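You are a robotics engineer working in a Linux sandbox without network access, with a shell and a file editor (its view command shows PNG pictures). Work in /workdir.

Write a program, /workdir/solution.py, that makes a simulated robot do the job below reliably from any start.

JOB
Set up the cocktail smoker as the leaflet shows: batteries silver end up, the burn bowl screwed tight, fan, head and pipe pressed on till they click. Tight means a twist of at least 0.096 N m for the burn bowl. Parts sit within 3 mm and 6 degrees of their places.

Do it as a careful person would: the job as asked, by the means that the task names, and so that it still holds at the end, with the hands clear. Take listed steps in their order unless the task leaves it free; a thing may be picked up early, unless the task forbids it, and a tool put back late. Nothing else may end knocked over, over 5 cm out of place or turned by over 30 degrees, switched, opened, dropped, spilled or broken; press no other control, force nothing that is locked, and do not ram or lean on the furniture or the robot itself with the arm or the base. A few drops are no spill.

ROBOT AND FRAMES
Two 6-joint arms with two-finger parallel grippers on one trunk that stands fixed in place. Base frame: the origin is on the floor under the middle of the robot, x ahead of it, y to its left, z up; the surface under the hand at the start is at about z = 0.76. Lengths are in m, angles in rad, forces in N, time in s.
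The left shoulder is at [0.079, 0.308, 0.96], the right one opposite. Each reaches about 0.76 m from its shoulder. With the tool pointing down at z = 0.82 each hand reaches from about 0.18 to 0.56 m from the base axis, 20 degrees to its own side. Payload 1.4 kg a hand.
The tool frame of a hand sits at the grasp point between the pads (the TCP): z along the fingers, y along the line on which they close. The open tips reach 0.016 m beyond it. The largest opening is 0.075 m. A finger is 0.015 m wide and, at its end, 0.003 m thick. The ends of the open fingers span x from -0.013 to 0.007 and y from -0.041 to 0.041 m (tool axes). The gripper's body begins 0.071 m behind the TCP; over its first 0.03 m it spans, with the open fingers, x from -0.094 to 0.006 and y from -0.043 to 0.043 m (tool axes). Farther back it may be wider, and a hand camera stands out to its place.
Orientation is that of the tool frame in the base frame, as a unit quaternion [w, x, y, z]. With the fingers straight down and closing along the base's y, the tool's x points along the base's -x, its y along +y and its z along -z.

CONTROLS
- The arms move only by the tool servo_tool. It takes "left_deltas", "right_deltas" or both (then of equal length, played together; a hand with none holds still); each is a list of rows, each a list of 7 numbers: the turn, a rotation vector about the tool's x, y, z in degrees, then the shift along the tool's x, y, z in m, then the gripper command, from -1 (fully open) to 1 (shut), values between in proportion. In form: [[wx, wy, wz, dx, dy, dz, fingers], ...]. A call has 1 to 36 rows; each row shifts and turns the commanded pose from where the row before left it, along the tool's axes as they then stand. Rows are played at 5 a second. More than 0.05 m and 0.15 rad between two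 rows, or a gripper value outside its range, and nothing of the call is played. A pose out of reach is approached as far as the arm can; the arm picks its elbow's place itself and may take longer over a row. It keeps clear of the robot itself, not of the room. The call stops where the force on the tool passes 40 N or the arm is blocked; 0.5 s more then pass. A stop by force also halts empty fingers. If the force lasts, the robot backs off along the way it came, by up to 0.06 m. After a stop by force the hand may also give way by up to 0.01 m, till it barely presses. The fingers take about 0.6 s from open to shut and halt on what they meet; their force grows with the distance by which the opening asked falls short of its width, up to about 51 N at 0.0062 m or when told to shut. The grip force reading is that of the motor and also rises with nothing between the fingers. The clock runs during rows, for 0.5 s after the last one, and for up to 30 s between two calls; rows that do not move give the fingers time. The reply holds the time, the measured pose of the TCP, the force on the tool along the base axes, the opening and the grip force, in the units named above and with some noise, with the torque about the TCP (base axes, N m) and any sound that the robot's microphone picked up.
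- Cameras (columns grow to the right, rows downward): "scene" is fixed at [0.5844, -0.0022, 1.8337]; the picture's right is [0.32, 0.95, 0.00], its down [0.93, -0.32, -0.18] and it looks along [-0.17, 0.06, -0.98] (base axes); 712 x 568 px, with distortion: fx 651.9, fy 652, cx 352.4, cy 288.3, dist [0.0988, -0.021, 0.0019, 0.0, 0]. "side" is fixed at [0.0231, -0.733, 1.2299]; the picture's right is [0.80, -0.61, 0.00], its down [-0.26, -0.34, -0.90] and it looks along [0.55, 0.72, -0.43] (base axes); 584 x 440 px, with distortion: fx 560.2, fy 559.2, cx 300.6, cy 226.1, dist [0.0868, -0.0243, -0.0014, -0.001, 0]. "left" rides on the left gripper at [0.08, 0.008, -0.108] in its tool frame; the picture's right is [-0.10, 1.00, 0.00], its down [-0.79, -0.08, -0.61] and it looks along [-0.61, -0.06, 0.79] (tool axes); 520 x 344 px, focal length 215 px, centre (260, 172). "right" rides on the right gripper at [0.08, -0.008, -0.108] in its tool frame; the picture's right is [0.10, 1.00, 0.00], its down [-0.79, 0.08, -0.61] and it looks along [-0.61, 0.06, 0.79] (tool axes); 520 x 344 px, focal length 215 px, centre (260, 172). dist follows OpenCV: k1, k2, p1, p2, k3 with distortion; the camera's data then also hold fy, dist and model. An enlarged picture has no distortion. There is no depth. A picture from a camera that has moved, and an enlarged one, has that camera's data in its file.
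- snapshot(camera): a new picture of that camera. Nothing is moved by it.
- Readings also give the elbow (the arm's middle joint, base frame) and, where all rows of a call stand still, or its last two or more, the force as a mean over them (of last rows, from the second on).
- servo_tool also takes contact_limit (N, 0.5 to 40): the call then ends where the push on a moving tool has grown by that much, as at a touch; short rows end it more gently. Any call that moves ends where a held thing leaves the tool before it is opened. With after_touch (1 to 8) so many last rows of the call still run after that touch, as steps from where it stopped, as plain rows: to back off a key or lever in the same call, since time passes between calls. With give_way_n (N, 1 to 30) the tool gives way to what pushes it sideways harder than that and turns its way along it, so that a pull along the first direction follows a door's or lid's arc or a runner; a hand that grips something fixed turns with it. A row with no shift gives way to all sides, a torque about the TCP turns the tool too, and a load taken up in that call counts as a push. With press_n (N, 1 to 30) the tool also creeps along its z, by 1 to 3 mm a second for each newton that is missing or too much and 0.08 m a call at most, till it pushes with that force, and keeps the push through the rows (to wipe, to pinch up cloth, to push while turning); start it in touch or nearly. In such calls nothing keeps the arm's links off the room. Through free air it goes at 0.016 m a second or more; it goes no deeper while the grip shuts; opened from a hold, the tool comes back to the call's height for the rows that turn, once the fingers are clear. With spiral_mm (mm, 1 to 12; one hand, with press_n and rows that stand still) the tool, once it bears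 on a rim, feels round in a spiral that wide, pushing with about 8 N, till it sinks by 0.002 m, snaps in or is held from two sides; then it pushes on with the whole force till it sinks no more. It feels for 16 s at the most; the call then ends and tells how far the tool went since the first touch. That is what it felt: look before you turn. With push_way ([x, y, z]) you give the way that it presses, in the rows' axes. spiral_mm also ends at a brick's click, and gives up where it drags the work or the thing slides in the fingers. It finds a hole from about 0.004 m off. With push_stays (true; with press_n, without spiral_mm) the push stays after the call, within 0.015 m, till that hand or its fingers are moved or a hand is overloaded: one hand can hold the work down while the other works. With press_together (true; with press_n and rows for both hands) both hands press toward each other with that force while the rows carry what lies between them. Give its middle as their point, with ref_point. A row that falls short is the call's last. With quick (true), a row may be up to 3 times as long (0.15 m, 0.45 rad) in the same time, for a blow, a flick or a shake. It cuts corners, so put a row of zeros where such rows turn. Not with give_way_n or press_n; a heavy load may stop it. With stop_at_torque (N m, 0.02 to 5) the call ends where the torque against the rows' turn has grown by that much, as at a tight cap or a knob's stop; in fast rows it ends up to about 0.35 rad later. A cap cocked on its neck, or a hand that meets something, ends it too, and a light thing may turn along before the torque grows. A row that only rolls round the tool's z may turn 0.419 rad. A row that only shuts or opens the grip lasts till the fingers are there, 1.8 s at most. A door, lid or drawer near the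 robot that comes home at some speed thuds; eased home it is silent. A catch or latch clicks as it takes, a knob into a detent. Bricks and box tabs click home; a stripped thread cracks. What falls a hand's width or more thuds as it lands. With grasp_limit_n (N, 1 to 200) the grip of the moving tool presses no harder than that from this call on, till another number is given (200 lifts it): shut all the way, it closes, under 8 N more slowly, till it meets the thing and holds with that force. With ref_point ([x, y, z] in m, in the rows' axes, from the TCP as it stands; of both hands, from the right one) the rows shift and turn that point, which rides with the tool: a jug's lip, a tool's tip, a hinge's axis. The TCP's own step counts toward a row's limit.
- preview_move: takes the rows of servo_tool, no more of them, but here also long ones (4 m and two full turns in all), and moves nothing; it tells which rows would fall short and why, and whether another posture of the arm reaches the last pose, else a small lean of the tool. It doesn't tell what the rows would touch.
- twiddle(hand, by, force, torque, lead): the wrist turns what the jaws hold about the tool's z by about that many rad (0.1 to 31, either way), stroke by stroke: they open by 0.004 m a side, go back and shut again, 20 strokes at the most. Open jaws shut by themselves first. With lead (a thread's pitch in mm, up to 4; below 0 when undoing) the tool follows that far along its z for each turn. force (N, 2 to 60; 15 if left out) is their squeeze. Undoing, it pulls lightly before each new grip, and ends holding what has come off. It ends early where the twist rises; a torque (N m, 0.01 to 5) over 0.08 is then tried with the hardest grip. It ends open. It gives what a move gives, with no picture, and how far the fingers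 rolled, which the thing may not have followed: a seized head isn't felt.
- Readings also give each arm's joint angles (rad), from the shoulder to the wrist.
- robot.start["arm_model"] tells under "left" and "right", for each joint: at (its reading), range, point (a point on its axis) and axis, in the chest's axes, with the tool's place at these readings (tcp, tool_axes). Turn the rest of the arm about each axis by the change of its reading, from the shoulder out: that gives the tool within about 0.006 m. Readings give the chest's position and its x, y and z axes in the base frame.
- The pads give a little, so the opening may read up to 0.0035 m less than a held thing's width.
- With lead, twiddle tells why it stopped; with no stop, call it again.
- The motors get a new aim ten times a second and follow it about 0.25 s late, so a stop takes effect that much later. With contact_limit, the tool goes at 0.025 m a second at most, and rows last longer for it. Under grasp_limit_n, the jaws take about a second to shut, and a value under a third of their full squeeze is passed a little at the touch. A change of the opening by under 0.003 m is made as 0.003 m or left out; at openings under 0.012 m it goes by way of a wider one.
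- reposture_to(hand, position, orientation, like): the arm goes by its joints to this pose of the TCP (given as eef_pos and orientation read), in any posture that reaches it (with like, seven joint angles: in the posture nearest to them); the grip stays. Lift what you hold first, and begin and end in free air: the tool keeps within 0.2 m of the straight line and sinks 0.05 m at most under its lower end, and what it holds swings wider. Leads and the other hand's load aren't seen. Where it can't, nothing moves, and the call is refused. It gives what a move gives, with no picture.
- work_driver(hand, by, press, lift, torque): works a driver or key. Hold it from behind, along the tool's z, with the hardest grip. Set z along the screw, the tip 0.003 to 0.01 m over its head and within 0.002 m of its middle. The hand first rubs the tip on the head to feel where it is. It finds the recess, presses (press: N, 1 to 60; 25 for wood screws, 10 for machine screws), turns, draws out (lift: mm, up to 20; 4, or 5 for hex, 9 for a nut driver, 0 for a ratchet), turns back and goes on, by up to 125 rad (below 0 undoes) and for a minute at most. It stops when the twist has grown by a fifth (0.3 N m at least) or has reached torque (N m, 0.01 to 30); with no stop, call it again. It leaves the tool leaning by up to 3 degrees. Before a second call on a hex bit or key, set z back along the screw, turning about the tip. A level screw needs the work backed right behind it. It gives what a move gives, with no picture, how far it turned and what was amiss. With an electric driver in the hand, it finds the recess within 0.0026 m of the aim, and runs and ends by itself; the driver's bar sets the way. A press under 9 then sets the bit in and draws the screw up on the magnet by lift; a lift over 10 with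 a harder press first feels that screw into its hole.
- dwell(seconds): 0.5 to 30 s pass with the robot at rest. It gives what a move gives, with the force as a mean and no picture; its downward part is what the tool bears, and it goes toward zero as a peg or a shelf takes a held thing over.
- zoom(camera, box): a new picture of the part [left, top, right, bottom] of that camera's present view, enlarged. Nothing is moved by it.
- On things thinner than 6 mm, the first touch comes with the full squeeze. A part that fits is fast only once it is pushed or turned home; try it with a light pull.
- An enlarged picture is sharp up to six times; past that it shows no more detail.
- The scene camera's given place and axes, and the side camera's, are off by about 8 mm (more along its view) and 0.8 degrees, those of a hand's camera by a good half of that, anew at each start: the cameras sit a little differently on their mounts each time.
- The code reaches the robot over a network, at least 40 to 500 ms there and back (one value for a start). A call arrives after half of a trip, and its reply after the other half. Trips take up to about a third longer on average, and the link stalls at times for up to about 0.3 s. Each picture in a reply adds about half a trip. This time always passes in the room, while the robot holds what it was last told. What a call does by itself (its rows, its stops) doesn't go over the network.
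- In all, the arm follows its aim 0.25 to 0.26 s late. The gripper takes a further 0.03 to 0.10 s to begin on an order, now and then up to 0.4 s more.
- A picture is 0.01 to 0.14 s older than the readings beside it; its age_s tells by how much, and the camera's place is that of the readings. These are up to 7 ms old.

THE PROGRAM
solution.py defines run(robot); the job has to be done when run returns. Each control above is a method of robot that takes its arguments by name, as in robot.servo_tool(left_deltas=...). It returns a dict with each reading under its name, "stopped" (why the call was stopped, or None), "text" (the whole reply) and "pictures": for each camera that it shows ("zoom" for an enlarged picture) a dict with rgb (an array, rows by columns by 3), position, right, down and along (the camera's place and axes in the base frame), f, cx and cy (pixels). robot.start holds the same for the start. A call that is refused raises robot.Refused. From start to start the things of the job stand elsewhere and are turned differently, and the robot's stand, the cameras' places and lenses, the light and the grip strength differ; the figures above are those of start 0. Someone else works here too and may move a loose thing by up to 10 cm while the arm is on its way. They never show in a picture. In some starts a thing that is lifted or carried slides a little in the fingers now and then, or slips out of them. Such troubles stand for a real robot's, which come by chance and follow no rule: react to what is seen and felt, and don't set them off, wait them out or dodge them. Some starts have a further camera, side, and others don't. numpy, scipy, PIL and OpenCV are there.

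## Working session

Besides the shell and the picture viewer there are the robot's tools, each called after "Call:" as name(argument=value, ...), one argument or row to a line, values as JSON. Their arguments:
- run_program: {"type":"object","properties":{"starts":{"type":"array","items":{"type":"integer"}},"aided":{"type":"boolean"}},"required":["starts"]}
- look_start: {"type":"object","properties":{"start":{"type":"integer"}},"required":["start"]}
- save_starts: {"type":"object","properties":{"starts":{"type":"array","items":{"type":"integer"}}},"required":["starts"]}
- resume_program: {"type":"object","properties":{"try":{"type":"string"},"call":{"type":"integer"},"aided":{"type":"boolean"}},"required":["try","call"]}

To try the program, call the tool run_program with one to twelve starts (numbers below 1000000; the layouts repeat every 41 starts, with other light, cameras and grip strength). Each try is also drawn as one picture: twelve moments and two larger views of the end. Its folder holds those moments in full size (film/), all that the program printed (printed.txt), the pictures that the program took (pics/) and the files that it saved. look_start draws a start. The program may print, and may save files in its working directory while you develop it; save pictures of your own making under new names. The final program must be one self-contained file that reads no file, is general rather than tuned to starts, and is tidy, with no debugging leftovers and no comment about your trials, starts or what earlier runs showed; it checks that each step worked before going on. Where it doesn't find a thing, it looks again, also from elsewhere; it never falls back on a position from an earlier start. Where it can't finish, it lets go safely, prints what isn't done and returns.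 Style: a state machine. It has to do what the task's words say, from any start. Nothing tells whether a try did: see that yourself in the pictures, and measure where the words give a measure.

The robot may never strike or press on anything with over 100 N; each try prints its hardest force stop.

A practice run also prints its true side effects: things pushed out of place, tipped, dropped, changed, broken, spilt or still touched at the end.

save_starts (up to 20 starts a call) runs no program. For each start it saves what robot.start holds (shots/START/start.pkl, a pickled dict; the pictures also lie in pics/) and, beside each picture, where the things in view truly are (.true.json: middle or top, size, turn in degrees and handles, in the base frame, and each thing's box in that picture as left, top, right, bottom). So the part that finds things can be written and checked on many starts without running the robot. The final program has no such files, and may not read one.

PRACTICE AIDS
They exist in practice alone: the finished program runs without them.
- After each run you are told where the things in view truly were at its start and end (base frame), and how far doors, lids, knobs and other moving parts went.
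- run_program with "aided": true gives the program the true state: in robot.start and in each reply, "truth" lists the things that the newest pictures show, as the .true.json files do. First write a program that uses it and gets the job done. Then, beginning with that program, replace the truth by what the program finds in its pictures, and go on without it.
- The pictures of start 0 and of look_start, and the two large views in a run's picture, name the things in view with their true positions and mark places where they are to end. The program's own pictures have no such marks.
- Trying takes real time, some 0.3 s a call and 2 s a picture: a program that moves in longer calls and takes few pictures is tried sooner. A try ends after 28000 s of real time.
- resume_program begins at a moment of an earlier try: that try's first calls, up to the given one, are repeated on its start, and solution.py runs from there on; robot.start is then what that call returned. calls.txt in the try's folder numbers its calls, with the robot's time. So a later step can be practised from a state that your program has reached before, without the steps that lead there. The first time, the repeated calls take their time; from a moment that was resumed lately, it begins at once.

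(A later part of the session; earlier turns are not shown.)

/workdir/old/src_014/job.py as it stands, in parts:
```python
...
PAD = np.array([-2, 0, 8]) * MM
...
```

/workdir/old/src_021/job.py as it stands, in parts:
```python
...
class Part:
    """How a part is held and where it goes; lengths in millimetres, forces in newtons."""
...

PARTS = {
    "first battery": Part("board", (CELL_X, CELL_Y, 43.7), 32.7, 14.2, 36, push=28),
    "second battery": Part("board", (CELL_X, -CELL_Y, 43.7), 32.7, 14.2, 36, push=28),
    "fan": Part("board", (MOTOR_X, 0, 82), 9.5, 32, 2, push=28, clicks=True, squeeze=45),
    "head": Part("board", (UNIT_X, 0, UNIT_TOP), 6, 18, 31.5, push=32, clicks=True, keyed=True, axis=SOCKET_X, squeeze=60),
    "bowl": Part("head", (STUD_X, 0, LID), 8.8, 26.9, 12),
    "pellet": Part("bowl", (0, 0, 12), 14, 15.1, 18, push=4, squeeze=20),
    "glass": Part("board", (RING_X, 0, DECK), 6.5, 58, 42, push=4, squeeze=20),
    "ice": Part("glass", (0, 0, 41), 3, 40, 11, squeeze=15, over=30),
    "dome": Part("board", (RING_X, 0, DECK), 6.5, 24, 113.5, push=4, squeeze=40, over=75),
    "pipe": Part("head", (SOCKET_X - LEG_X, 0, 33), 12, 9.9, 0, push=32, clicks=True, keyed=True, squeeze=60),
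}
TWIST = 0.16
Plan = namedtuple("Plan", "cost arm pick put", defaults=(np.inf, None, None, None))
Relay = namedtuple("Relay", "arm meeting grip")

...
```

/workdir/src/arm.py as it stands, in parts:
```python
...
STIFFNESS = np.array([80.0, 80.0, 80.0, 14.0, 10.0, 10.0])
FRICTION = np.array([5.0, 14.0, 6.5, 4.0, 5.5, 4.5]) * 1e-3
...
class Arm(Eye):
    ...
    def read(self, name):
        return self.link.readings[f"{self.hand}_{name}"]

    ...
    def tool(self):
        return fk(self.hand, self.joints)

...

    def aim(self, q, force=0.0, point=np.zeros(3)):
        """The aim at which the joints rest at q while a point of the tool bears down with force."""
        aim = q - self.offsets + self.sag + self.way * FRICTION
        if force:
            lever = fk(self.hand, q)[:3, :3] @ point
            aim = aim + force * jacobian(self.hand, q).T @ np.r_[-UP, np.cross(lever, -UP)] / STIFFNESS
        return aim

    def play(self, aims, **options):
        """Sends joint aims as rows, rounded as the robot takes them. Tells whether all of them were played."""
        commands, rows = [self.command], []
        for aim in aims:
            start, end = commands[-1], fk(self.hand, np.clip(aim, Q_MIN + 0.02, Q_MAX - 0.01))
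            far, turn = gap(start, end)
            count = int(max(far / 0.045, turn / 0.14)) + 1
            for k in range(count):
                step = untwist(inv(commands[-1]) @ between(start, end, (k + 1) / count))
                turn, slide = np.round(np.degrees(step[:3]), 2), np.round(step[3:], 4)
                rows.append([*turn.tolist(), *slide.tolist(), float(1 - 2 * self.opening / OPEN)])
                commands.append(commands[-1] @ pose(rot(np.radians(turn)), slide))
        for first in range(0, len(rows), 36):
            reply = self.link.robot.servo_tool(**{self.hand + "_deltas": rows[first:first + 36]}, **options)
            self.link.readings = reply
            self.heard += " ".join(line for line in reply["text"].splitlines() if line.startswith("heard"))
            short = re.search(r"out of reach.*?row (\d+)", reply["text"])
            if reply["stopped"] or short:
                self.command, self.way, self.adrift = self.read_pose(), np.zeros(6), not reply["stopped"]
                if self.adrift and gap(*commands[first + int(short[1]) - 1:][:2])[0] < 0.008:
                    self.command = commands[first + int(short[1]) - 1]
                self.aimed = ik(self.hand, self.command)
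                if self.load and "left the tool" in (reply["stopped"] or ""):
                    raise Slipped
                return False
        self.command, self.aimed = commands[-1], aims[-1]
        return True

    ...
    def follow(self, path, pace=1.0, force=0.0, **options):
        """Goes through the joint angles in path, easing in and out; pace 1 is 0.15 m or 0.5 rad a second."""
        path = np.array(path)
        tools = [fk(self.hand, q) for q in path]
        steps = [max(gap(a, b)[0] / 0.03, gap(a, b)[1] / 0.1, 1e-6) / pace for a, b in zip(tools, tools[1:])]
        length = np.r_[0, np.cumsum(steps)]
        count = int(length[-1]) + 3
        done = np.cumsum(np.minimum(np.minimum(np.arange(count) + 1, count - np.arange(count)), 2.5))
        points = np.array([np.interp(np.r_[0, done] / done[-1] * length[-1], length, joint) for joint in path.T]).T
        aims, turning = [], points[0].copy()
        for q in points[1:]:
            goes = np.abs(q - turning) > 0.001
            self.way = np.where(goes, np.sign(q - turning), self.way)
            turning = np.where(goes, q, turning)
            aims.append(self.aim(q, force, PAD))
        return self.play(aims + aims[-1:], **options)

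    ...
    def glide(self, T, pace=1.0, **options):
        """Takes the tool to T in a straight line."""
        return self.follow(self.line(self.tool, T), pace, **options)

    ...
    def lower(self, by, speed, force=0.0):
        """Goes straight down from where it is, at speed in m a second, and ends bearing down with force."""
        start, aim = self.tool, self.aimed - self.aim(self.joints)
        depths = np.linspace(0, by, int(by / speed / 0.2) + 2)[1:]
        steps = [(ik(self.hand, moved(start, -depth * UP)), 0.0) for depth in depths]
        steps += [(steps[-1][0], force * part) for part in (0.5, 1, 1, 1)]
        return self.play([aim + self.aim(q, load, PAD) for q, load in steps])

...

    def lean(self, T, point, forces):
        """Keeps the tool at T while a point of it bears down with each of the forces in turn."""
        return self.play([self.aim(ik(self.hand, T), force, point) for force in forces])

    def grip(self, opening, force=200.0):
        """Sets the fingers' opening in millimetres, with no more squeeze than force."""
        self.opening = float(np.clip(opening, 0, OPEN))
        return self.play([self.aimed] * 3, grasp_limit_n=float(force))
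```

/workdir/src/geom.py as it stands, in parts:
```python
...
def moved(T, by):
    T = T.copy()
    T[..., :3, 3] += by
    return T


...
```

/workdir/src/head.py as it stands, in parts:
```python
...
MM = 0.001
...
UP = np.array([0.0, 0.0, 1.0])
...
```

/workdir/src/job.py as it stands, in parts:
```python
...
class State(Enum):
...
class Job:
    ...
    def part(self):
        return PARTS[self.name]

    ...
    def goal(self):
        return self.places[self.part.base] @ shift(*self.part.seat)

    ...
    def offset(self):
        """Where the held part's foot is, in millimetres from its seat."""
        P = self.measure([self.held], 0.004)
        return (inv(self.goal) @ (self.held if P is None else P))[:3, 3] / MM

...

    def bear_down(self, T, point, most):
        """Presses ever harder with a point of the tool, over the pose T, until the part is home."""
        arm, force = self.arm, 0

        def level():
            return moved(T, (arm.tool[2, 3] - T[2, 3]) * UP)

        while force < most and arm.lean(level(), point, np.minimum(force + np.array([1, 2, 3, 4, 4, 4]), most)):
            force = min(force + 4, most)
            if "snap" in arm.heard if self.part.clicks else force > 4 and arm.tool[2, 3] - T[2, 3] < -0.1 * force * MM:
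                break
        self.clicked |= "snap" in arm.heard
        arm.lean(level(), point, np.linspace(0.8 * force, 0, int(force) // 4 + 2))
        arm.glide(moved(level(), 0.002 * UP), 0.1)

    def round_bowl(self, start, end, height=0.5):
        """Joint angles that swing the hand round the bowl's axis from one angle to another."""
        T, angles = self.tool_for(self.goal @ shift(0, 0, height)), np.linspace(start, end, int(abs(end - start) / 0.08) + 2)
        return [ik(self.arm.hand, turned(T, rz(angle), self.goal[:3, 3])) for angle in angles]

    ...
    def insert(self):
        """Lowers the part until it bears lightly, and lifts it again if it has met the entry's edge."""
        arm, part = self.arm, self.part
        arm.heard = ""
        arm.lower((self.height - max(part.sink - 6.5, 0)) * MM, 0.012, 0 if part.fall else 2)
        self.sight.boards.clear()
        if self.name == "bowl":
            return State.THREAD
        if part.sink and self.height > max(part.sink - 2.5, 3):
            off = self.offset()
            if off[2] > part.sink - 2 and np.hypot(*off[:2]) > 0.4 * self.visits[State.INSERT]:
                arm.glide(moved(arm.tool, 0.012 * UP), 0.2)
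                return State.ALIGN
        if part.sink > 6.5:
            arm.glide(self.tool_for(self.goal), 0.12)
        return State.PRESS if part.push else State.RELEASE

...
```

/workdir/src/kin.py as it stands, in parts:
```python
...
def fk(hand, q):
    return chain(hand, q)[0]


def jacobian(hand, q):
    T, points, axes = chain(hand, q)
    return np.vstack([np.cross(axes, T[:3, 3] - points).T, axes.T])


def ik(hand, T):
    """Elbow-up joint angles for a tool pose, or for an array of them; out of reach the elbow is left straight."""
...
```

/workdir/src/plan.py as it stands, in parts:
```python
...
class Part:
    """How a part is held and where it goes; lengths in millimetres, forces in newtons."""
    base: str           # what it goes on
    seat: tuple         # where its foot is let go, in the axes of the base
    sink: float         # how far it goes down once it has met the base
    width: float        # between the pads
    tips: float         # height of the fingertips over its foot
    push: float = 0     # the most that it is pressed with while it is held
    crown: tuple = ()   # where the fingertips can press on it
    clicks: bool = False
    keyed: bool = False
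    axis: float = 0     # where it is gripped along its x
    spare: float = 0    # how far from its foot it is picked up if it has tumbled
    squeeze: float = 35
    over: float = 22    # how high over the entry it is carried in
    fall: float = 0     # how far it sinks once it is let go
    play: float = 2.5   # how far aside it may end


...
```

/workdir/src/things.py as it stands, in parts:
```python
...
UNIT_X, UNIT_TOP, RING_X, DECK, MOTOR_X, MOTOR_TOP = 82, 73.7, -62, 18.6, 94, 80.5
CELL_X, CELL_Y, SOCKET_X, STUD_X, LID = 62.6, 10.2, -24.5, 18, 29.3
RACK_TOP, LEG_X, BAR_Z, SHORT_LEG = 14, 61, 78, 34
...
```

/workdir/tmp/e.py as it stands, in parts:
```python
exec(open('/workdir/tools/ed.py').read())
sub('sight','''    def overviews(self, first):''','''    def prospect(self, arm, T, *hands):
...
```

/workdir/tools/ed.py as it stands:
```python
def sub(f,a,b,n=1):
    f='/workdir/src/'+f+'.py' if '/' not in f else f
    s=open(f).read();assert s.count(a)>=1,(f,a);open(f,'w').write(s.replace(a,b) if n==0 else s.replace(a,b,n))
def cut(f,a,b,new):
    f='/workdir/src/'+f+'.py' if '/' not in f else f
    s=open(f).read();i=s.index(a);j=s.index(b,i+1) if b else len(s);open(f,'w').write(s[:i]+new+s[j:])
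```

View /workdir/tmp/a.png

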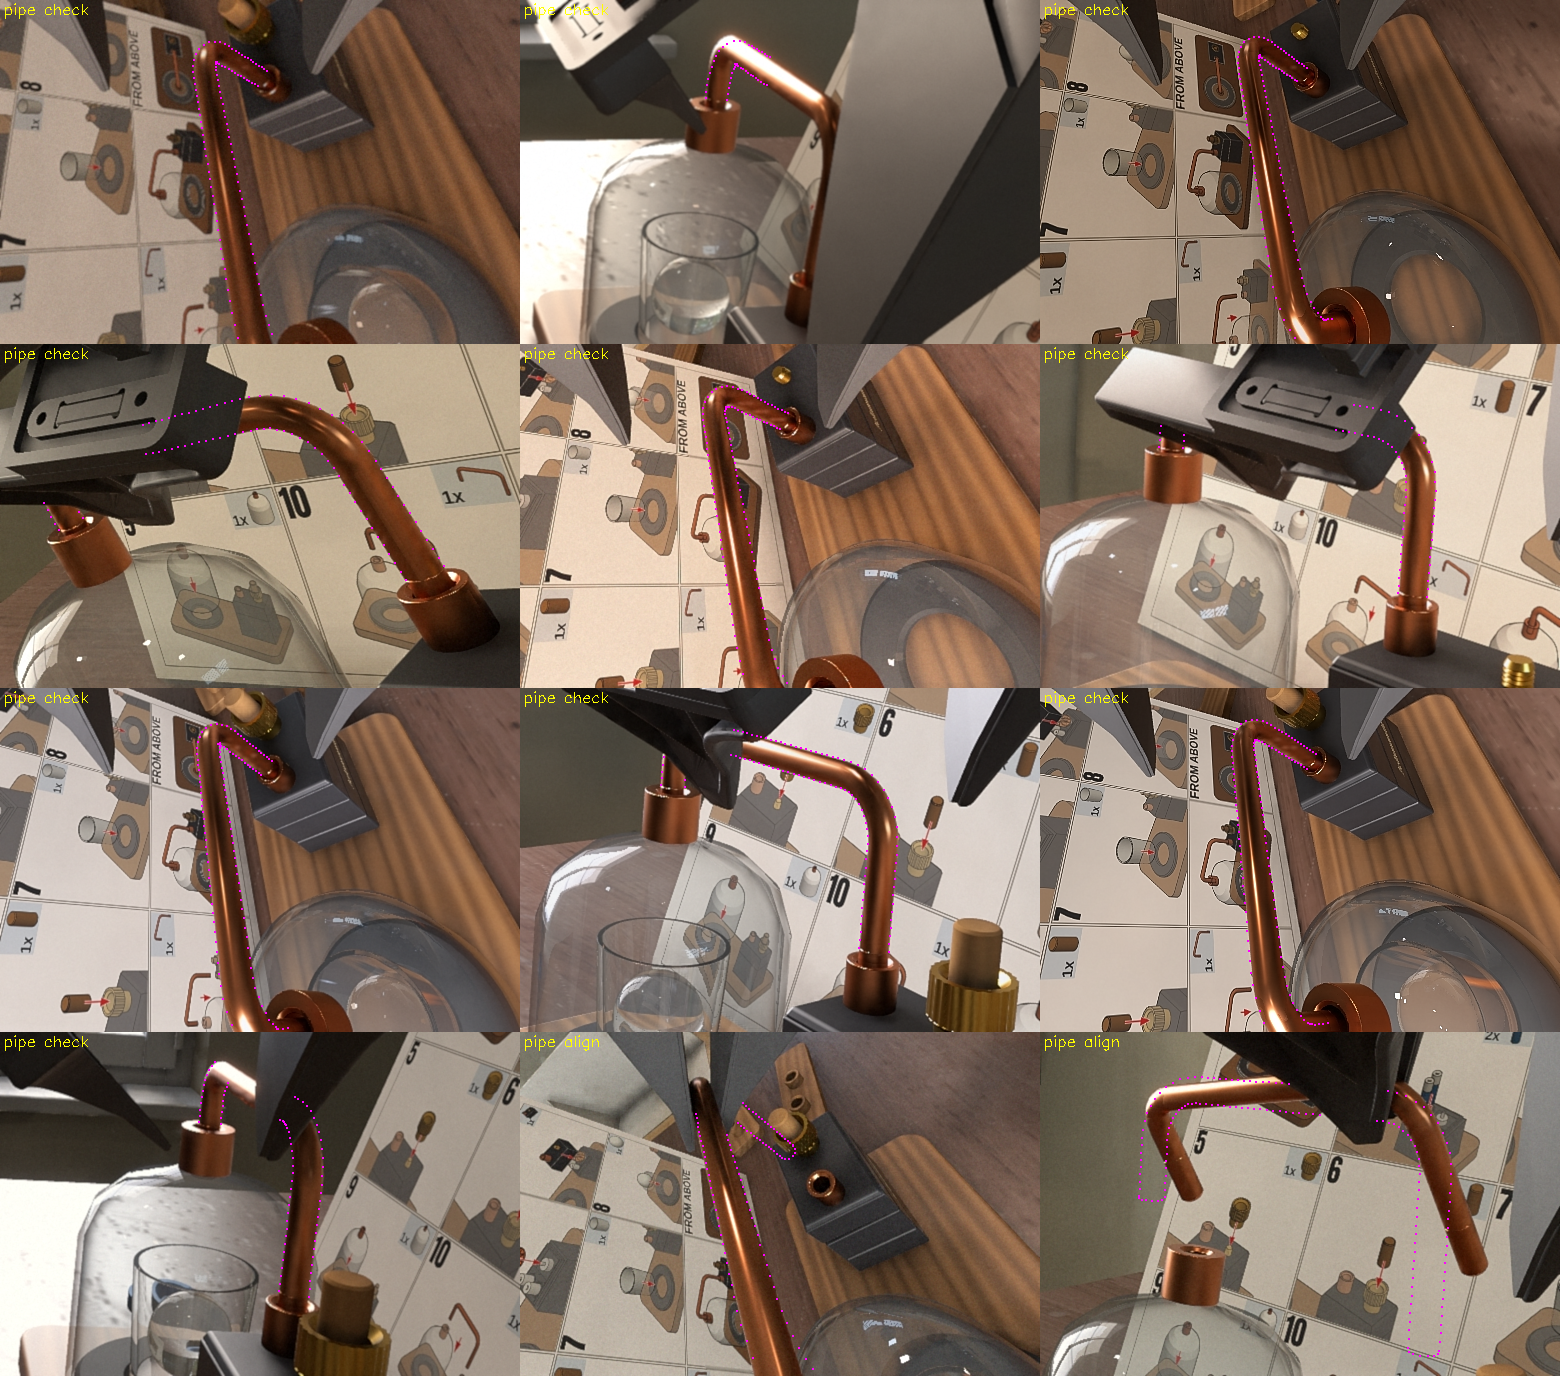

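```bash
cd /workdir && ls runs/028_start6 | grep -v ck_ ; head -5 runs/028_start6/calls.txt; grep -n "^68[0-9]" runs/028_start6/trace.txt | cut -c1-260; cat tools/sum.py; python tools/sum.py 026_start6 026_start7 026_start8
```

```text
calls.txt
film
film.png
log.txt
pics
printed.txt
solution.py
trace.txt
views.pkl
1 3.0 s servo_tool
2 6.9 s servo_tool
3 7.0 s zoom
4 7.2 s zoom
5 7.4 s zoom
46:680 grasp left 6 part  lag [  0.  12.  -1. -21.  -4.  -1.] way [-1  1 -1 -1 -1 -1] sag [-2. -2.  5. -7. -0.  2.] F [-2.0, 1.5, 0.7] M [0.0, 0.01, 0.02] w 28.2
47:681 grasp left 6 part  lag [-2. 14.  7. -5. -3.  2.] way [-1  1  1 -1 -1 -1] sag [-2. -2.  5. -7. -0.  2.] F [-0.5, 1.2, 0.9] M [0.02, 0.01, 0.0] w 28.2
48:682 grasp left 6 part  lag [ 2. 13. 13. -9. -1.  2.] way [-1  1  1 -1 -1 -1] sag [ 1. -1.  3. -3.  1.  5.] F [0.8, 0.1, 0.5] M [-0.05, -0.03, 0.01] w 28.2
49:683 grasp left 6 part  lag [-3. 12.  7. -3. -6.  3.] way [-1  1  1 -1 -1 -1] sag [ 5. -1.  5. -4.  4.  6.] F [0.6, -0.2, -0.3] M [-0.02, -0.02, 0.01] w 28.2
50:684 grasp left 5 part  lag [ -5.  14.  -5. -10.  -8.  -1.] way [-1  1 -1 -1 -1 -1] sag [ 4. -1.  3. -2.  2.  7.] F [-1.9, 2.2, 0.4] M [0.02, 0.0, 0.03] w 28.2
51:685 grasp left 3 part  lag [ -4.  16.   1. -32.  -3.  39.] way [-1  1 -1 -1 -1 -1] sag [ 4. -1.  3. -2.  2.  7.] F [-4.9, 2.5, 4.8] M [0.25, 0.17, -0.33] w 11.2
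52:686 grasp left 8 part [-2.9 -1.2 -1.4 deg | -4.6 -10.8 2.8 mm] lag [ -1. -27. -14. -36.  25.  -1.] way [-1 -1 -1  1 -1 -1] sag [ 4. -1.  3. -2.  2.  7.] F [-0.6, -0.2, -3.2] M [-0.01, 0.05, 0.0] w 10.2
53:687 carry right 7 part  lag [ -1.  -4.   7. -16.   2.   7.] way [ 1 -1  1 -1  1  1] sag [-4. -1.  5. -5. -4.  0.] F [1.6, 1.0, 0.8] M [-0.03, 0.04, 0.02] w 75.1
54:688 carry left 5 part [1.7 -1.0 0.8 deg | 4.5 6.2 45.6 mm] lag [  5.   4.   2. -11.  15.  -1.] way [ 1  1 -1  1  1  1] sag [  4. -11.  -6. -33.  24.   7.] F [0.4, 0.3, 0.3] M [-0.01, 0.04, -0.03] w 9.2
# one line per part: states and key numbers.  python tools/sum.py RUN...
import sys,re,glob
for r in sys.argv[1:]:
    d=glob.glob(f'/workdir/runs/{r}*')[0];print('#',d.split('/')[-1]);part=None;out=[];st='';n=0;last=''
    def flush():
        if out: print(' ',part,' '.join(out))
        out.clear()
    for l in open(d+'/log.txt'):
        m=re.match(r"== (\w+) \[(.*)\] t ([\d.]+) real (\d+) call (\d+)",l)
        if m:
            if st=='align' and last: out.append('x%d %s'%(n,last))
            st=m[1];n=0;last=''
            if m[2]!=part: flush();part=m[2];out.append('t%.0f'%float(m[3]))
            if st=='screw' and out[-1].strip('s')=='': out[-1]+='s'
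            else: out.append({'screw':'s','grasp':'g','carry':'c','insert':'i','release':'r','press':'p','approach':'a@'+m[5],'tighten':'T'}.get(st,st if st in('align','check','thread','calibrate','hand_over') else st.upper()+'@'+m[5]))
        elif l.startswith('  locate'):
            m=re.search(r' ([\d.]+) (\d+) moved \[(.*?) deg \| (.*?) mm\](?: goal \[(.*?) deg \| (.*?) mm\])? (\d)',l);n+=1
            last='%s/%s(%s)'%(m[1],m[7],m[6] or m[4])
            big=max(abs(float(v)) for v in m[3].split()[:2])>3 or max(abs(float(v)) for v in m[4].split())>4
            if st=='align' and big: out.append('MOVED[%s|%s]'%(m[3],m[4]))
            if st in('approach','hand_over'): out.append(m[1])
            elif st!='align': out.append(last)
        elif l.startswith('  plan'): out.append(re.sub(r"[',]|array|None|\s+$",'',l[7:]))
        elif '!!' in l and 'torque grew' not in l: out.append('!'+l.split(None,2)[2].replace('None','').strip()[:60])
        elif l.startswith('  board'): out.append('B:'+'/'.join(l.split()[1:4]))
        elif 'settle False' in l: out.append('unsettled')
        elif 'Traceback' in l: out.append('CRASH')
    flush()
# 026_start6
  'first battery' t0 FIND@0 calibrate a@63 (right 4.7 (5 30) (38 30))  0.76 0.81 g c align x3 0.83/2(-0.1 0.6 40.3) i p r check 0.80/2(0.5 -0.3 -0.3)
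  'second battery' t131 a@115 (right 5.2 (5 30) (18 30))  0.84 0.86 g c align x3 0.81/2(-0.0 0.5 40.5) i p r check 0.73/2(0.1 0.1 -0.4)
  'fan' t198 a@172 (right 3.9 (48 25) (18 25))  0.90 0.84 g c align x3 0.72/2(-0.2 0.7 17.0) i p !['heard: snap'] r check 0.77/2(-0.2 -0.0 -1.2)
  'head' t270 a@229 (right 4.5 (22 30) (17 30))  0.87 0.91 g c align x2 0.70/2(0.1 0.7 13.6) i p !['heard: snap'] r check 0.71/2(0.4 -0.3 -0.7)
  'bowl' t324 a@274 (right 2.6 (0 25) (28 25))  0.91 0.87 g c align x3 0.75/2(0.0 0.7 16.3) i thread 0.78/2(-0.1 0.2 2.6) sssssssss T T T r check 0.74/2(0.2 0.3 -1.0)
  'pellet' t529 a@377 (right 4.2 (-15 30) (28 30))  0.90 0.90 g c align x2 0.84/2(-0.3 0.3 21.3) i p r check 0.87/2(0.4 1.1 -0.8)
  'glass' t580 a@421 (left 2.3 (-20 20) (-22 20))  0.84 0.87 g c align x2 0.62/2(0.2 -0.4 12.4) i r check 0.70/2(0.1 -0.7 -0.4)
  'ice' t624 a@461 (left 3.1 (-10 25) (-22 25))  0.95 0.93 g c align x3 0.81/2(-0.0 0.5 7.9) i r check 0.70/2(-0.2 2.2 -38.9)
  'dome' t674 a@509 (left 3.2 (0 30) (-22 30))  0.84 0.79 g c align x5 0.76/2(0.9 -0.4 11.6) i r check 0.74/2(0.9 -1.1 -0.3)
  'pipe' t740 a@574 (right 8.6 (-17 33) (-2 50)) (relay ([27.   -3.83 81.21]) (-60 50)) 0.73 0.85 g hand_over LOST@586 FIND@587 a@597   LOST@597 FIND@597 a@616   LOST@616 FIND@616 a@636   LOST@636 FIND@636 a@666   LOST@666 FIND@666 a@687 (right 82.8 (49 90) (-32 90))  0.25 LOST@689 FIND@689 a@719   LOST@719 FIND@719 a@740 (right 12.3 (88 30) (-2 50)) (relay ([27.   -3.83 81.21]) (-75 69)) 0.35 LOST@742 FIND@742 a@772   LOST@772 FIND@772 a@803   LOST@803 FIND@803 a@834   LOST@834 FIND@834 a@855 (right 12.9 (88 10) (-24 42)) (relay ([25.81 -2.61 81.1 ]) (-85 72)) 0.34 LOST@857 FIND@857 GIVE_UP@887 FINISH@887 B:
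# 026_start7
  'first battery' t0 FIND@0 calibrate a@58 (right 5.8 (27 40) (44 40))  0.85 0.89 g c align x3 0.81/2(-0.2 -0.5 34.8) i p r check 0.68/2(0.4 0.0 -0.2)
  'second battery' t127 a@111 (right 5.6 (7 35) (33 35))  0.75 0.89 g c align x3 0.82/2(-0.2 0.4 41.6) i p r check 0.75/2(-0.2 0.3 -0.2)
  'fan' t191 a@167 (left 4.4 (-57 30) (-17 30))  0.81 0.75 g c align x2 0.62/2(0.4 0.6 16.5) i p !['heard: snap'] r check 0.67/2(-0.2 0.5 -1.1)
  'head' t256 a@216 (right 5.4 (31 35) (34 35))  0.73 0.71 g c align unsettled x5 0.70/2(1.0 -1.0 10.9) i 0.67/2(0.3 -0.1 4.4) p r check 0.72/2(0.3 -0.2 0.7) POKE@300 !['heard: snap'] check 0.75/2(0.2 -0.2 -1.3)
  'bowl' t375 a@322 (right 3.7 (-22 35) (33 35))  0.91 0.85 g c align x4 0.72/2(-0.4 -0.6 15.9) i thread 0.77/2(0.2 0.7 2.0) sssssssss T T T r check 0.76/2(0.1 -0.5 -1.3)
  'pellet' t583 a@433 (right 4.6 (7 35) (33 35))  0.91 0.91 g c align x3 0.83/2(0.0 -0.2 21.7) i p r check 0.91/2(-0.7 0.4 -1.0)
  'glass' t636 a@484 (left 1.8 (-2 15) (-17 15))  0.86 0.88 g c align x3 0.68/2(0.3 -0.7 12.6) i r check 0.64/2(0.1 1.2 0.1)
  'ice' t692 a@535 (left 2.2 (18 15) (-16 15))  0.89 0.90 g c align x2 0.65/2(0.5 -0.8 4.0) i r check 0.69/2(-0.1 0.3 -38.9)
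  'dome' t736 a@575 (left 2.5 (-2 25) (-17 25))  0.77 0.78 g c align MOVED[0.8 2.0 -0.0|-1.4 1.4 5.0] unsettled MOVED[-0.4 -1.7 -0.4|-0.3 -1.9 -4.2] x5 0.71/2(0.5 0.6 13.4) i r check 0.72/2(-0.2 -0.6 -0.2)
  'pipe' t802 a@641 (right 8.0 (-5 42) (4 40)) (relay ([27.   -3.21 81.83]) (-60 40)) 0.75 0.84 g hand_over !['left hand out of reach, approached as far as the arm can:  BACK_OFF@653 FIND@655 hand_over 0.86 0.88 c align x3 0.68/2(-0.0 0.1 23.0) i p !['heard: snap'] r check 0.78/2(-0.5 1.1 -4.1)
   t926 FINISH@726 B:
# 026_start8
  'first battery' t0 FIND@0 calibrate a@63 (right 5.3 (8 35) (43 35))  0.77 0.84 g c align x2 0.78/2(-0.3 0.2 41.4) i p r check 0.70/2(0.3 0.5 -0.2)
  'second battery' t121 a@109 (right 5.6 (8 35) (33 35))  0.84 0.84 g c align unsettled x5 0.82/2(1.8 -0.4 40.4) i p r check 0.73/2(0.2 -0.3 -0.5)
  'fan' t206 a@188 (right 4.3 (45 30) (23 30))  0.89 0.83 g c align x4 0.66/2(0.2 0.2 16.6) i 0.67/2(-0.0 2.0 8.5) align x3 0.65/2(0.2 0.7 14.7) i p !['heard: snap'] r check 0.82/2(-0.1 -0.2 -1.2)
  'head' t288 a@281 (right 4.9 (15 35) (23 35))  0.89 0.85 g c align unsettled x5 0.70/2(-0.1 -0.1 10.3) i 0.67/2(0.2 0.3 4.1) p !['heard: snap'] r check 0.75/2(0.2 0.1 -0.5)
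  'bowl' t362 a@361 (right 3.1 (-11 30) (33 30))  0.84 0.83 g c align x3 0.67/2(0.9 0.3 15.9) i thread 0.78/2(0.3 0.3 2.9) ssssssssss T s T T T r check 0.80/2(0.5 0.1 -0.8)
  'pellet' t586 a@476 (right 4.7 (8 35) (33 35))  0.93 0.94 g c align x4 0.83/2(-0.2 -0.3 19.5) i p r check 0.93/2(0.4 -0.5 -0.5)
  'glass' t644 a@536 (left 1.8 (-1 15) (-17 15))  0.88 0.88 g c align x2 0.69/2(-0.3 0.5 12.8) i r check 0.71/2(-0.0 -0.5 -0.4)
  'ice' t691 a@578 (left 2.2 (-1 15) (-17 15))  0.89 0.92 g c align x3 0.82/2(-0.8 1.2 8.8) i r check 0.68/2(-1.7 1.7 -39.4)
  'dome' t734 a@625 (left 3.8 (-1 40) (-17 40))  0.87 0.83 g unsettled c align B:left/0.11/0.82 x4 0.75/2(0.4 -0.9 13.5) i r check 0.74/2(0.1 -0.7 -0.4)
  'pipe' t789 a@683 (right 12.4 (37 57) (3 40)) (relay ([27.   -3.21 81.83]) (-108 49)) 0.64 0.74 g hand_over 0.96 0.77 c align x4 0.67/2(-0.9 -0.2 22.4) i p !['heard: snap'] r check 0.75/2(-1.0 0.8 -0.8)
   t899 FINISH@760 B:
```

```bash
cd /workdir && for r in 022_start3 023_start4 026_start6 026_start7 026_start8; do echo $r; awk '/== insert \[.(first|pell|fan)/{f=1} /== release/{f=0} f' runs/$r/log.txt | grep -v "spot\|^  board" | sed -e 's/M \[.*//' -e 's/play \[.*deg |//' | tr '\n' ' ' | sed -e 's/  */ /g' -e 's/== insert/\n/g' | cut -c1-700; echo; done
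```

```text
022_start3

 ['first battery'] t 141.9 real 237 call 114 0.3 -0.3 19.3 mm] F [-0.44 -0.21 -0.1 ] 1.7 1.3 3.4 mm] F [-0.1 -0.1 1.1] == press ['first battery'] t 149.5 real 248 call 116 1.7 0.4 -0.4 mm] F [-0.88 -0.83 4.58] 2.6 0.6 -1.4 mm] F [ 0.15 0.06 10.96] 1.5 1.5 -0.2 mm] F [-2.8 -1. 1.4] -0.5 1.0 4.5 mm] F [ 0.4 -1. -2.5] 
 ['fan'] t 287.7 real 519 call 234 0.3 -0.1 -0.3 mm] F [-0.95 -0.14 3.78] -1.9 -0.6 0.9 mm] F [-0.3 -1. -0.7] == press ['fan'] t 294.3 real 531 call 236 -1.5 -1.0 -0.1 mm] F [-0.25 -0.21 2.84] -1.0 -1.3 -0.6 mm] F [-1.62 -0.58 5.42] -0.5 -1.4 -1.5 mm] F [-1.31 -0.57 10.35] !! right None ['heard: snap'] -0.4 -2.0 -3.1 mm] F [ 0.68 0.7 15.18] -1.4 -0.3 -0.4 mm] F [-1.1 0. -2. ] -0.1 -0.1 -1.1 mm] F [-2.6 -0.8 -0.8] 
 ['pellet'] t 671.8 real 1483 call 470 1.6 -0.7 7.0 mm] F [2.6 1.55 1.25] -0.4 -1.0 1.6 mm] F [ 0. -0.2 0.3] == press ['pellet'] t 678.7 real 1495 call 472 -1.4 -1.1 -1.7 mm] F [ 0.11 -0.09 5.88] -1.6 -0.3 -1.0 mm] F [0.6 0.9 3.2] 0.6 0.2 -0.0 mm] F [-2.4 0.1 -0.4] 

023_start4

 ['first battery'] t 119.2 real 180 call 91 0.5 -0.5 19.7 mm] F [0.59 0.22 0.42] 2.2 1.4 1.0 mm] F [-0.8 0.5 1.5] == press ['first battery'] t 126.7 real 192 call 93 2.1 0.9 -0.2 mm] F [1.23 0.22 5.88] 2.7 0.6 -1.4 mm] F [-2.36 -1.48 8.2 ] 1.7 1.3 0.5 mm] F [-1.7 -1. 4. ] -0.0 -0.4 2.3 mm] F [-3.2 -1.7 0.3] 
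 ['fan'] t 253.8 real 412 call 202 0.2 -0.3 0.1 mm] F [-1.13 -0.29 1.85] -2.0 -1.0 1.1 mm] F [2.8 0.4 0.6] == press ['fan'] t 260.1 real 423 call 204 -1.6 -1.3 0.0 mm] F [-0.24 -0.51 3.09] -1.4 -2.0 -0.9 mm] F [-1.09 -0.74 5.1 ] -1.5 -2.4 -2.0 mm] F [-2.14 -1.16 9.32] -0.8 -2.5 -3.3 mm] F [-0.74 0. 14.29] !! right None ['heard: snap'] -0.1 -4.0 -5.4 mm] F [-1.65 -0.94 17.86] -1.8 -0.8 -0.2 mm] F [1.2 1.1 1.4] 0.2 0.5 -0.4 mm] F [ 0.8 1.2 -0.3] 
 ['pellet'] t 595.6 real 1055 call 399 1.1 -1.1 -0.7 mm] F [-1.04 -0.4 0.21] 1.9 0.4 0.3 mm] F [ 1.7 1.2 -0.1] == press ['pellet'] t 602.0 real 1063 call 401 1.7 -0.0 -0.6 mm] F [2.84 1.47 4. ] 1.6 0.0 0.7 mm] F [ 1. 1.6 -0.3] -0.1 0.5 6.1 mm] F [-0.9 -0.7 -1.2] 

026_start6

 ['first battery'] t 113.5 real 168 call 98 0.4 -0.7 19.9 mm] F [0.87 0.38 0.85] -1.4 -0.8 0.0 mm] F [1.1 0.5 1.3] == press ['first battery'] t 119.8 real 177 call 100 -1.4 -1.4 -1.6 mm] F [-0.68 -0.24 4.47] -0.1 -1.1 -3.1 mm] F [-2.04 -1.14 9.7 ] -1.7 -0.4 -1.2 mm] F [-2.5 -2. 2.5] -0.2 0.2 3.8 mm] F [-2. 0. -2.3] 
 ['fan'] t 246.9 real 390 call 209 -0.3 -0.5 -0.7 mm] F [-1.21 -0.48 3.08] -1.2 -0.7 0.7 mm] F [-2.5 -0.3 -2.6] == press ['fan'] t 252.3 real 400 call 211 -2.0 -1.4 -0.2 mm] F [2.75 1.52 2.84] -1.7 -1.8 -1.3 mm] F [-1.23 -0.67 4.11] -1.7 -2.1 -2.5 mm] F [ 0.59 0.36 10.09] -1.6 -2.9 -3.7 mm] F [-0.76 -0.54 12.53] !! right None ['heard: snap'] -1.1 -3.4 -5.9 mm] F [-2.69 -1.34 17.1 ] -1.4 -0.6 -1.1 mm] F [-3.1 -1.3 -0.3] -0.1 0.0 -1.3 mm] F [-2.7 -0.4 -1.7] 
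 ['pellet'] t 565.5 real 993 call 405 -0.2 -1.2 -0.1 mm] F [-1.36 -1.05 -0.19] 1.8 0.8 1.3 mm] F [2. 0.2 0.6] == press ['pellet'] t 570.6 real 1002 call 407 2.0 0.0 -0.7 mm] F [0.3 0.11 2.56] 1.7 0.7 0.7 mm] F [3.8 1.7 0.7] -0.6 1.2 6.2 mm] F [ 0.3 -0.4 -0.7] 

026_start7

 ['first battery'] t 110.2 real 172 call 94 0.5 -1.2 22.3 mm] F [-1.07 -0.87 0.4 ] -2.0 -0.7 3.3 mm] F [ 0.3 -0.5 0.7] == press ['first battery'] t 116.1 real 179 call 96 -1.2 -2.1 -1.9 mm] F [-0.64 -0.18 3.59] -2.3 -1.9 -3.8 mm] F [-1.99 -1.92 10.4 ] -2.2 -0.6 -0.8 mm] F [-2.3 -1.6 4.4] 0.0 0.9 3.2 mm] F [-1.9 -0.5 -1.4] 
 ['fan'] t 237.6 real 383 call 198 0.1 -0.2 -0.2 mm] F [-0.38 0.13 2.71] -0.1 0.0 0.6 mm] F [-2.7 1.4 -0.4] == press ['fan'] t 242.7 real 392 call 200 -0.3 -0.0 -0.7 mm] F [ 0.43 -0.63 4.62] -0.5 -0.6 -1.9 mm] F [-0.59 0.09 9.51] !! left None ['heard: snap'] -0.8 -1.3 -2.9 mm] F [-3.56 1.61 12.02] 0.4 0.0 -1.3 mm] F [-4. 1.4 -0.6] 2.2 -1.1 -0.7 mm] F [ 0.3 0.3 -1.3] 
 ['pellet'] t 621.5 real 1115 call 468 0.7 -1.3 4.7 mm] F [0.22 0.91 1.05] -2.3 -1.7 3.2 mm] F [ 2.1 1.2 -0.4] == press ['pellet'] t 626.7 real 1126 call 470 -1.5 -2.6 -0.8 mm] F [2.3 1.44 1.89] -2.5 -1.0 3.5 mm] F [ 1.7 0.6 -0.7] -1.0 0.2 8.4 mm] F [-1.3 -0.8 -1.6] 

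026_start8

 ['first battery'] t 104.2 real 161 call 92 0.8 -0.7 20.5 mm] F [ 0.25 -0.36 0.07] 2.2 0.9 3.3 mm] F [0.1 0.6 0.5] == press ['first battery'] t 110.0 real 170 call 94 2.7 0.6 -0.1 mm] F [-1.4 -0.89 4.81] 2.5 -0.5 -1.8 mm] F [-3.68 -1.78 8.06] 0.9 0.8 0.5 mm] F [-3. -2.1 3.6] 0.1 0.4 2.4 mm] F [-2.7 -2.2 -0.2] 
 ['fan'] t 251.9 real 415 call 232 0.0 2.0 7.6 mm] F [1. 0.85 6.28] locate fan 0.67 211 moved [0.0 -0.1 -0.1 deg | -0.0 0.0 0.9 mm] goal [0.5 -0.2 91.1 deg | -0.0 2.0 8.5 mm] 2 0.2 3.5 23.3 mm] F [-1.1 -0.7 -1.2] == align ['fan'] t 258.3 real 431 call 242 set board [535.29 82.85 761.99] -87.2 locate fan 0.69 221 moved [-0.3 0.5 -0.4 deg | 0.9 -2.4 -1.0 mm] goal [-0.0 0.1 91.0 deg | 0.4 3.0 22.3 mm] 2 settle True [-0.74 -0.14 0.12] locate fan 0.64 222 moved [0.3 -0.3 -0.1 deg | 1.4 -2.3 0.4 mm] goal [0.3 -0.1 91.0 deg | 2.3 0.7 17.0 mm] 2 settle True [ 0.71 -0. -2.18] locate fan 0.65 216 moved [0.2 -0.1 -0.1 deg | -0.0 -0.2 0.4 mm] goal [0.1 -0.1 91.0 deg | 0.2 0.7 14.7 mm] 2 
 ['fan'] t 270.5 real 464 call 263 -0.2 0.1 6.4 mm] F [-2.63 -2.01 2.67] -0.7 0.0 6.6 mm] F [-1.6 -2.4 1.7] == press ['fan'] t 275.1 real 473 call 265 0.3 -0.9 -0.6 mm] F [-0.01 -0.25 2.63] 0.3 -1.0 -2.0 mm] F [-3.1 -2.3 7.2] !! right None ['heard: snap'] 0.2 -1.7 -3.9 mm] F [ 0.27 -0.21 14.22] 0.1 -0.0 -1.2 mm] F [-4.3 -5.3 0.4] 0.2 -1.7 0.2 mm] F [ 2.9 -0.1 -3. ] 
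 ['pellet'] t 630.9 real 1135 call 520 1.2 -1.0 3.4 mm] F [0.38 0.46 0.65] -1.0 -1.3 1.2 mm] F [3.7 1.4 0.1] == press ['pellet'] t 635.6 real 1145 call 522 -0.3 -1.7 -0.5 mm] F [-0.45 -0.24 1.41] -0.6 -1.1 1.3 mm] F [ 3. 1.2 -0.1] 0.2 -0.8 2.8 mm] F [-2. -0.8 -0.1] 
```

```bash
cd /workdir && cp -r src old/src_028 && cat > tmp/e1.py <<'E'
exec(open('/workdir/tools/ed.py').read())
# directional press
cut('arm','    def aim(self','    def play(','''    def aim(self, q, push=None, point=PAD):
        """The aim at which the joints rest at q while a point of the tool exerts the force push."""
        aim = q - self.offsets + self.sag + self.way * FRICTION
        if push is not None:
            lever = fk(self.hand, q)[:3, :3] @ point
            aim = aim + jacobian(self.hand, q).T @ np.r_[push, np.cross(lever, push)] / STIFFNESS
        return aim

''')
sub('arm','aims.append(self.aim(q, force, PAD))','aims.append(self.aim(q, -force * UP))')
sub('arm','self.aim(q, load, PAD) for q, load','self.aim(q, -load * UP) for q, load')
cut('arm','    def lean(','    def grip(','''    def lean(self, T, point, pushes):
        """Keeps the tool at T while a point of it exerts each of these forces in turn."""
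        return self.play([self.aim(ik(self.hand, T), push, point) for push in pushes])

''')
cut('job','    def bear_down(','    def round_bowl(','''    def bear_down(self, T, point, most):
        """Presses ever harder with a point of the tool, over the pose T, until the part is home."""
        arm, force, way = self.arm, 0, self.goal[:3, :3] @ [self.part.slant, 0, -1]

        def lean(forces):
            return arm.lean(moved(T, (arm.tool[2, 3] - T[2, 3]) * UP), point, np.outer(forces, way))

        while force < most and lean(np.minimum(force + np.array([1, 2, 3, 4, 4, 4]), most)):
            force = min(force + 4, most)
            if "snap" in arm.heard if self.part.clicks else force > 4 and arm.tool[2, 3] - T[2, 3] < -0.1 * force * MM:
                break
            if np.linalg.norm((arm.tool - T)[:2, 3]) > 0.011:
                break
        self.clicked |= "snap" in arm.heard
        lean(np.linspace(0.8 * force, 0, int(force) // 4 + 2))
        arm.glide(moved(T, (arm.tool[2, 3] - T[2, 3] + 0.002) * UP), 0.1)

''')
sub('plan','''    crown: tuple = ()''','''    slant: float = 0    # how much of that push goes along its x as well, so that it doesn't tip
    crown: tuple = ()''')
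cut('plan','PARTS = {','Plan = namedtuple','''PARTS = {
    "first battery": Part("board", (CELL_X, CELL_Y, 43.7), 32.7, 14.2, 36, 28, crown=(0, 0, 50), spare=14),
    "second battery": Part("board", (CELL_X, -CELL_Y, 43.7), 32.7, 14.2, 36, 28, crown=(0, 0, 50), spare=14),
    "fan": Part("board", (MOTOR_X, 0, 82), 9.5, 32, 2, 28, crown=(0, 0, 13.8), clicks=True, spare=6, squeeze=45),
    "head": Part("board", (UNIT_X, 0, UNIT_TOP), 6, 18, 31.5, 24, crown=(-2, 0, LID), clicks=True, keyed=True,
                 axis=SOCKET_X, squeeze=60),
    "bowl": Part("head", (STUD_X, 0, LID), 8.8, 26.9, 12, spare=17),
    "pellet": Part("bowl", (0, 0, 12), 14, 15.1, 18, 4, crown=(0, 0, 29.7), spare=9, squeeze=20),
    "glass": Part("board", (RING_X, 0, DECK), 6.5, 57, 42, squeeze=20),
    "ice": Part("glass", (0, 0, 48.5), 0, 40, 11, squeeze=15, over=28, fall=38, play=8),
    "dome": Part("board", (RING_X, 0, DECK), 6.5, 24, 113.5, squeeze=45, over=75),
    "pipe": Part("head", (SOCKET_X - LEG_X, 0, LID), 15.5, 9.9, 0, 32, 0.3, (41, 0, BAR_Z + 5), clicks=True, keyed=True,
                 squeeze=60, play=4),
}
''')
sub('job','''        if part.sink and self.height > max(part.sink - 2.5, 3):
            off = self.offset()
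            if off[2] > part.sink - 2 and np.hypot(*off[:2]) > 0.4 * self.visits[State.INSERT]:''','''        deep = part.sink > 10
        if part.sink and self.height > max(part.sink - (5 if deep else 2.5), 3):
            x, y, z = self.offset()
            if z > part.sink - 3 if deep else z > part.sink - 2 and np.hypot(x, y) > 0.4 * self.visits[State.INSERT]:''')
E
python tmp/e1.py; grep -n "play" src/job.py
```

```text
367:            near = np.linalg.norm((P - entry)[:2, 3]) < (0.25 + 0.14 * self.part.play + 0.2 * turn) * MM
368:            if turn and near and gap(arm.tool, T)[1] < 0.01 * self.part.play:
458:        askew = np.hypot(x, y) > part.play or P[2, 2] < np.cos(0.09) and self.name != "ice"
460:            if z > part.play:
462:        elif not self.clicked and (askew or z > (part.sink + 0.5 if part.crown else part.play)):
465:        elif part.crown and (z > part.play or part.clicks and not self.clicked and self.visits[State.POKE] < 3):
```

```bash
cd /workdir && grep -l "left the tool\|== lost" runs/*/log.txt; grep -B6 -A14 "left the tool" runs/*/log.txt | cut -c1-240 | head -120
```

```text
runs/012_start0/log.txt
runs/019_start1/log.txt
runs/022_start3/log.txt
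runs/023_start4/log.txt
runs/025_start5/log.txt
runs/026_start6/log.txt
runs/027_start6/log.txt
runs/028_start6/log.txt
runs/012_start0/log.txt-  settle False [5.82 1.25 4.64]
runs/012_start0/log.txt-   !! right None ["right joints allow a turn about the tool's z of: [2.269, -1.92]"]
runs/012_start0/log.txt-  grip (0, 35) 12.7 26.8
runs/012_start0/log.txt-   !! right None ["right joints allow a turn about the tool's z of: [2.269, -1.92]"]
runs/012_start0/log.txt-== carry ['first battery'] t 105.0 real 112
runs/012_start0/log.txt-   !! left None ["left joints allow a turn about the tool's z of: [1.396, -2.618]"]
runs/012_start0/log.txt:   !! right stopped in row 5 (right hand): the held thing left the tool; the commanded pose is now the measured one ["right joints allow a turn about the tool's z of: [2.269, -1.92]", 'stopped in row 5 (right hand): 
runs/012_start0/log.txt-== align ['first battery'] t 111.9 real 120
runs/012_start0/log.txt-  locate first battery 0.28 177 moved [2.4 0.4 -0.0 deg | 0.1 0.6 1.4 mm] goal [0.1 -0.3 3.9 deg | 132.7 -50.4 58.1 mm]
runs/012_start0/log.txt-== give_up ['first battery'] t 111.9 real 124
--
runs/019_start1/log.txt-truth ([0.551, -0.091, 0.878], -167.0, 3)
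runs/019_start1/log.txt-  grip (0, 12) 26.5 14.0
runs/019_start1/log.txt-9 12 F [-2.5, -1.6, 0.1] M [0.04, -0.06, 0.14] lag [ -3.  13.  10.  12. -15.  14.] w 26.5 14.0 [ 1.42 -0.02  1.31]
runs/019_start1/log.txt-  grip (35,) 34.5 0.1
runs/019_start1/log.txt-truth ([0.551, -0.091, 0.877], 99.0, 3)
runs/019_start1/log.txt-  grip (0, 12) 26.2 13.7
runs/019_start1/log.txt:   !! right stopped in row 19 (right hand): the held thing left the tool; the commanded pose is now the measured one ['stopped in row 19 (right hand): the held thing left the tool; the commanded pose is now the measu
runs/019_start1/log.txt-10 12 F [0.1, -0.2, -0.4] M [0.03, -0.07, 0.01] lag [-1.  3.  7.  2. -1.  0.] w 0.0 21.4 [18.15 -5.13  5.67]
runs/019_start1/log.txt-  grip (35,) 35.0 0.0
runs/019_start1/log.txt-truth ([0.55, -0.091, 0.877], 88.0, 1)
runs/019_start1/log.txt-  grip (0, 12) 26.7 14.7
runs/019_start1/log.txt-11 12 F [-3.6, -2.7, 0.1] M [0.04, -0.03, 0.17] lag [ -5.   8.   5. -13.  14.  19.] w 25.8 9.8 [-7.53  2.27 -4.11]
runs/019_start1/log.txt-  grip (35,) 34.7 0.1
runs/019_start1/log.txt-truth ([0.55, -0.091, 0.877], 88.0, 1)
runs/019_start1/log.txt-  grip (0, 12) 26.5 14.7
runs/019_start1/log.txt-12 12 F [-2.4, -2.6, 0.3] M [-0.01, -0.04, 0.18] lag [-1.  9.  5.  6.  2. 17.] w 25.8 10.1 [-1.83  0.71 -2.55]
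runs/019_start1/log.txt-  grip (35,) 34.8 0.0
runs/019_start1/log.txt-truth ([0.55, -0.091, 0.877], 88.0, 1)
runs/019_start1/log.txt-  grip (0, 20) 26.5 18.0
runs/019_start1/log.txt:   !! right stopped in row 17 (right hand): the held thing left the tool; the commanded pose is now the measured one ['stopped in row 17 (right hand): the held thing left the tool; the commanded pose is now the measu
runs/019_start1/log.txt-13 20 F [-0.8, 0.4, -0.2] M [0.01, -0.04, 0.0] lag [-1.  3.  7.  2. -1.  0.] w 0.0 39.7 [16.97  3.07  5.26]
runs/019_start1/log.txt-  grip (35,) 35.0 0.1
runs/019_start1/log.txt-truth ([0.549, -0.091, 0.877], 88.0, 1)
runs/019_start1/log.txt-  grip (0, 20) 26.5 19.3
runs/019_start1/log.txt:   !! right stopped in row 15 (right hand): the held thing left the tool; the commanded pose is now the measured one ['stopped in row 15 (right hand): the held thing left the tool; the commanded pose is now the measu
runs/019_start1/log.txt-14 20 F [2.3, 0.4, 0.9] M [-0.04, -0.04, -0.04] lag [-1.  3.  7.  2. -1.  0.] w 0.0 29.9 [12.54  2.6   4.8 ]
runs/019_start1/log.txt-  grip (35,) 35.0 0.1
runs/019_start1/log.txt-truth ([0.549, -0.091, 0.877], 88.0, 1)
runs/019_start1/log.txt-  grip (0, 30) 21.9 27.6
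runs/019_start1/log.txt:   !! right stopped in row 5 (right hand): the held thing left the tool; the commanded pose is now the measured one ['stopped in row 5 (right hand): the held thing left the tool; the commanded pose is now the measure
runs/019_start1/log.txt-15 30 F [1.5, 1.2, 1.7] M [0.04, -0.03, 0.04] lag [-1.  3.  7.  2. -1.  0.] w 0.0 39.7 [9.9  6.85 4.95]
runs/019_start1/log.txt-  grip (35,) 35.0 0.0
runs/019_start1/log.txt-truth ([0.549, -0.091, 0.876], 89.0, 1)
runs/019_start1/log.txt-  grip (0, 30) 25.7 27.8
runs/019_start1/log.txt:   !! right stopped in row 5 (right hand): the held thing left the tool; the commanded pose is now the measured one ['stopped in row 5 (right hand): the held thing left the tool; the commanded pose is now the measure
runs/019_start1/log.txt-16 30 F [1.2, 1.5, 1.2] M [0.02, -0.04, 0.02] lag [-1.  3.  7.  2. -1.  0.] w 0.0 7.4 [10.37  6.93  4.57]
runs/019_start1/log.txt-  grip (35,) 35.0 0.1
runs/019_start1/log.txt-truth ([0.549, -0.091, 0.876], 89.0, 1)
runs/019_start1/log.txt:   !! right stopped in row 3 (right hand): the held thing left the tool; the commanded pose is now the measured one ['stopped in row 3 (right hand): the held thing left the tool; the commanded pose is now the measure
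runs/019_start1/log.txt-  grip (0, 40) 0.0 10.3
runs/019_start1/log.txt-17 40 F [-2.3, -0.7, 0.8] M [0.0, -0.05, 0.04] lag [-4.  9. 20. 46.  4. -4.] w 0.0 10.5 [9.38 8.46 3.63]
runs/019_start1/log.txt-  grip (35,) 34.7 0.1
runs/019_start1/log.txt-truth ([0.549, -0.093, 0.876], 88.0, 1)
runs/019_start1/log.txt-  grip (0, 51) 0.0 39.2
runs/019_start1/log.txt-18 51 F [-2.1, -1.4, 0.7] M [0.05, -0.01, 0.05] lag [-3.  8. 20. 43.  0. -6.] w 0.0 39.4 [9.25 7.66 3.27]
runs/019_start1/log.txt-  grip (35,) 34.7 0.1
runs/019_start1/log.txt-truth ([0.549, -0.094, 0.876], 87.0, 1)
runs/019_start1/log.txt-  grip (0, 51) 0.0 39.4
runs/019_start1/log.txt-19 51 F [-2.3, -1.6, 0.9] M [0.02, 0.02, 0.05] lag [-5.  6. 25. 35. -0. -4.] w 0.0 39.1 [7.95 7.86 3.14]
runs/019_start1/log.txt-  grip (35,) 34.7 0.0
runs/019_start1/log.txt-truth ([0.549, -0.095, 0.876], 87.0, 1)
runs/019_start1/log.txt-end
runs/019_start1/log.txt-  first battery[0.0 0.0 -5.6 deg | 242.7 24.0 14.0 mm]
```

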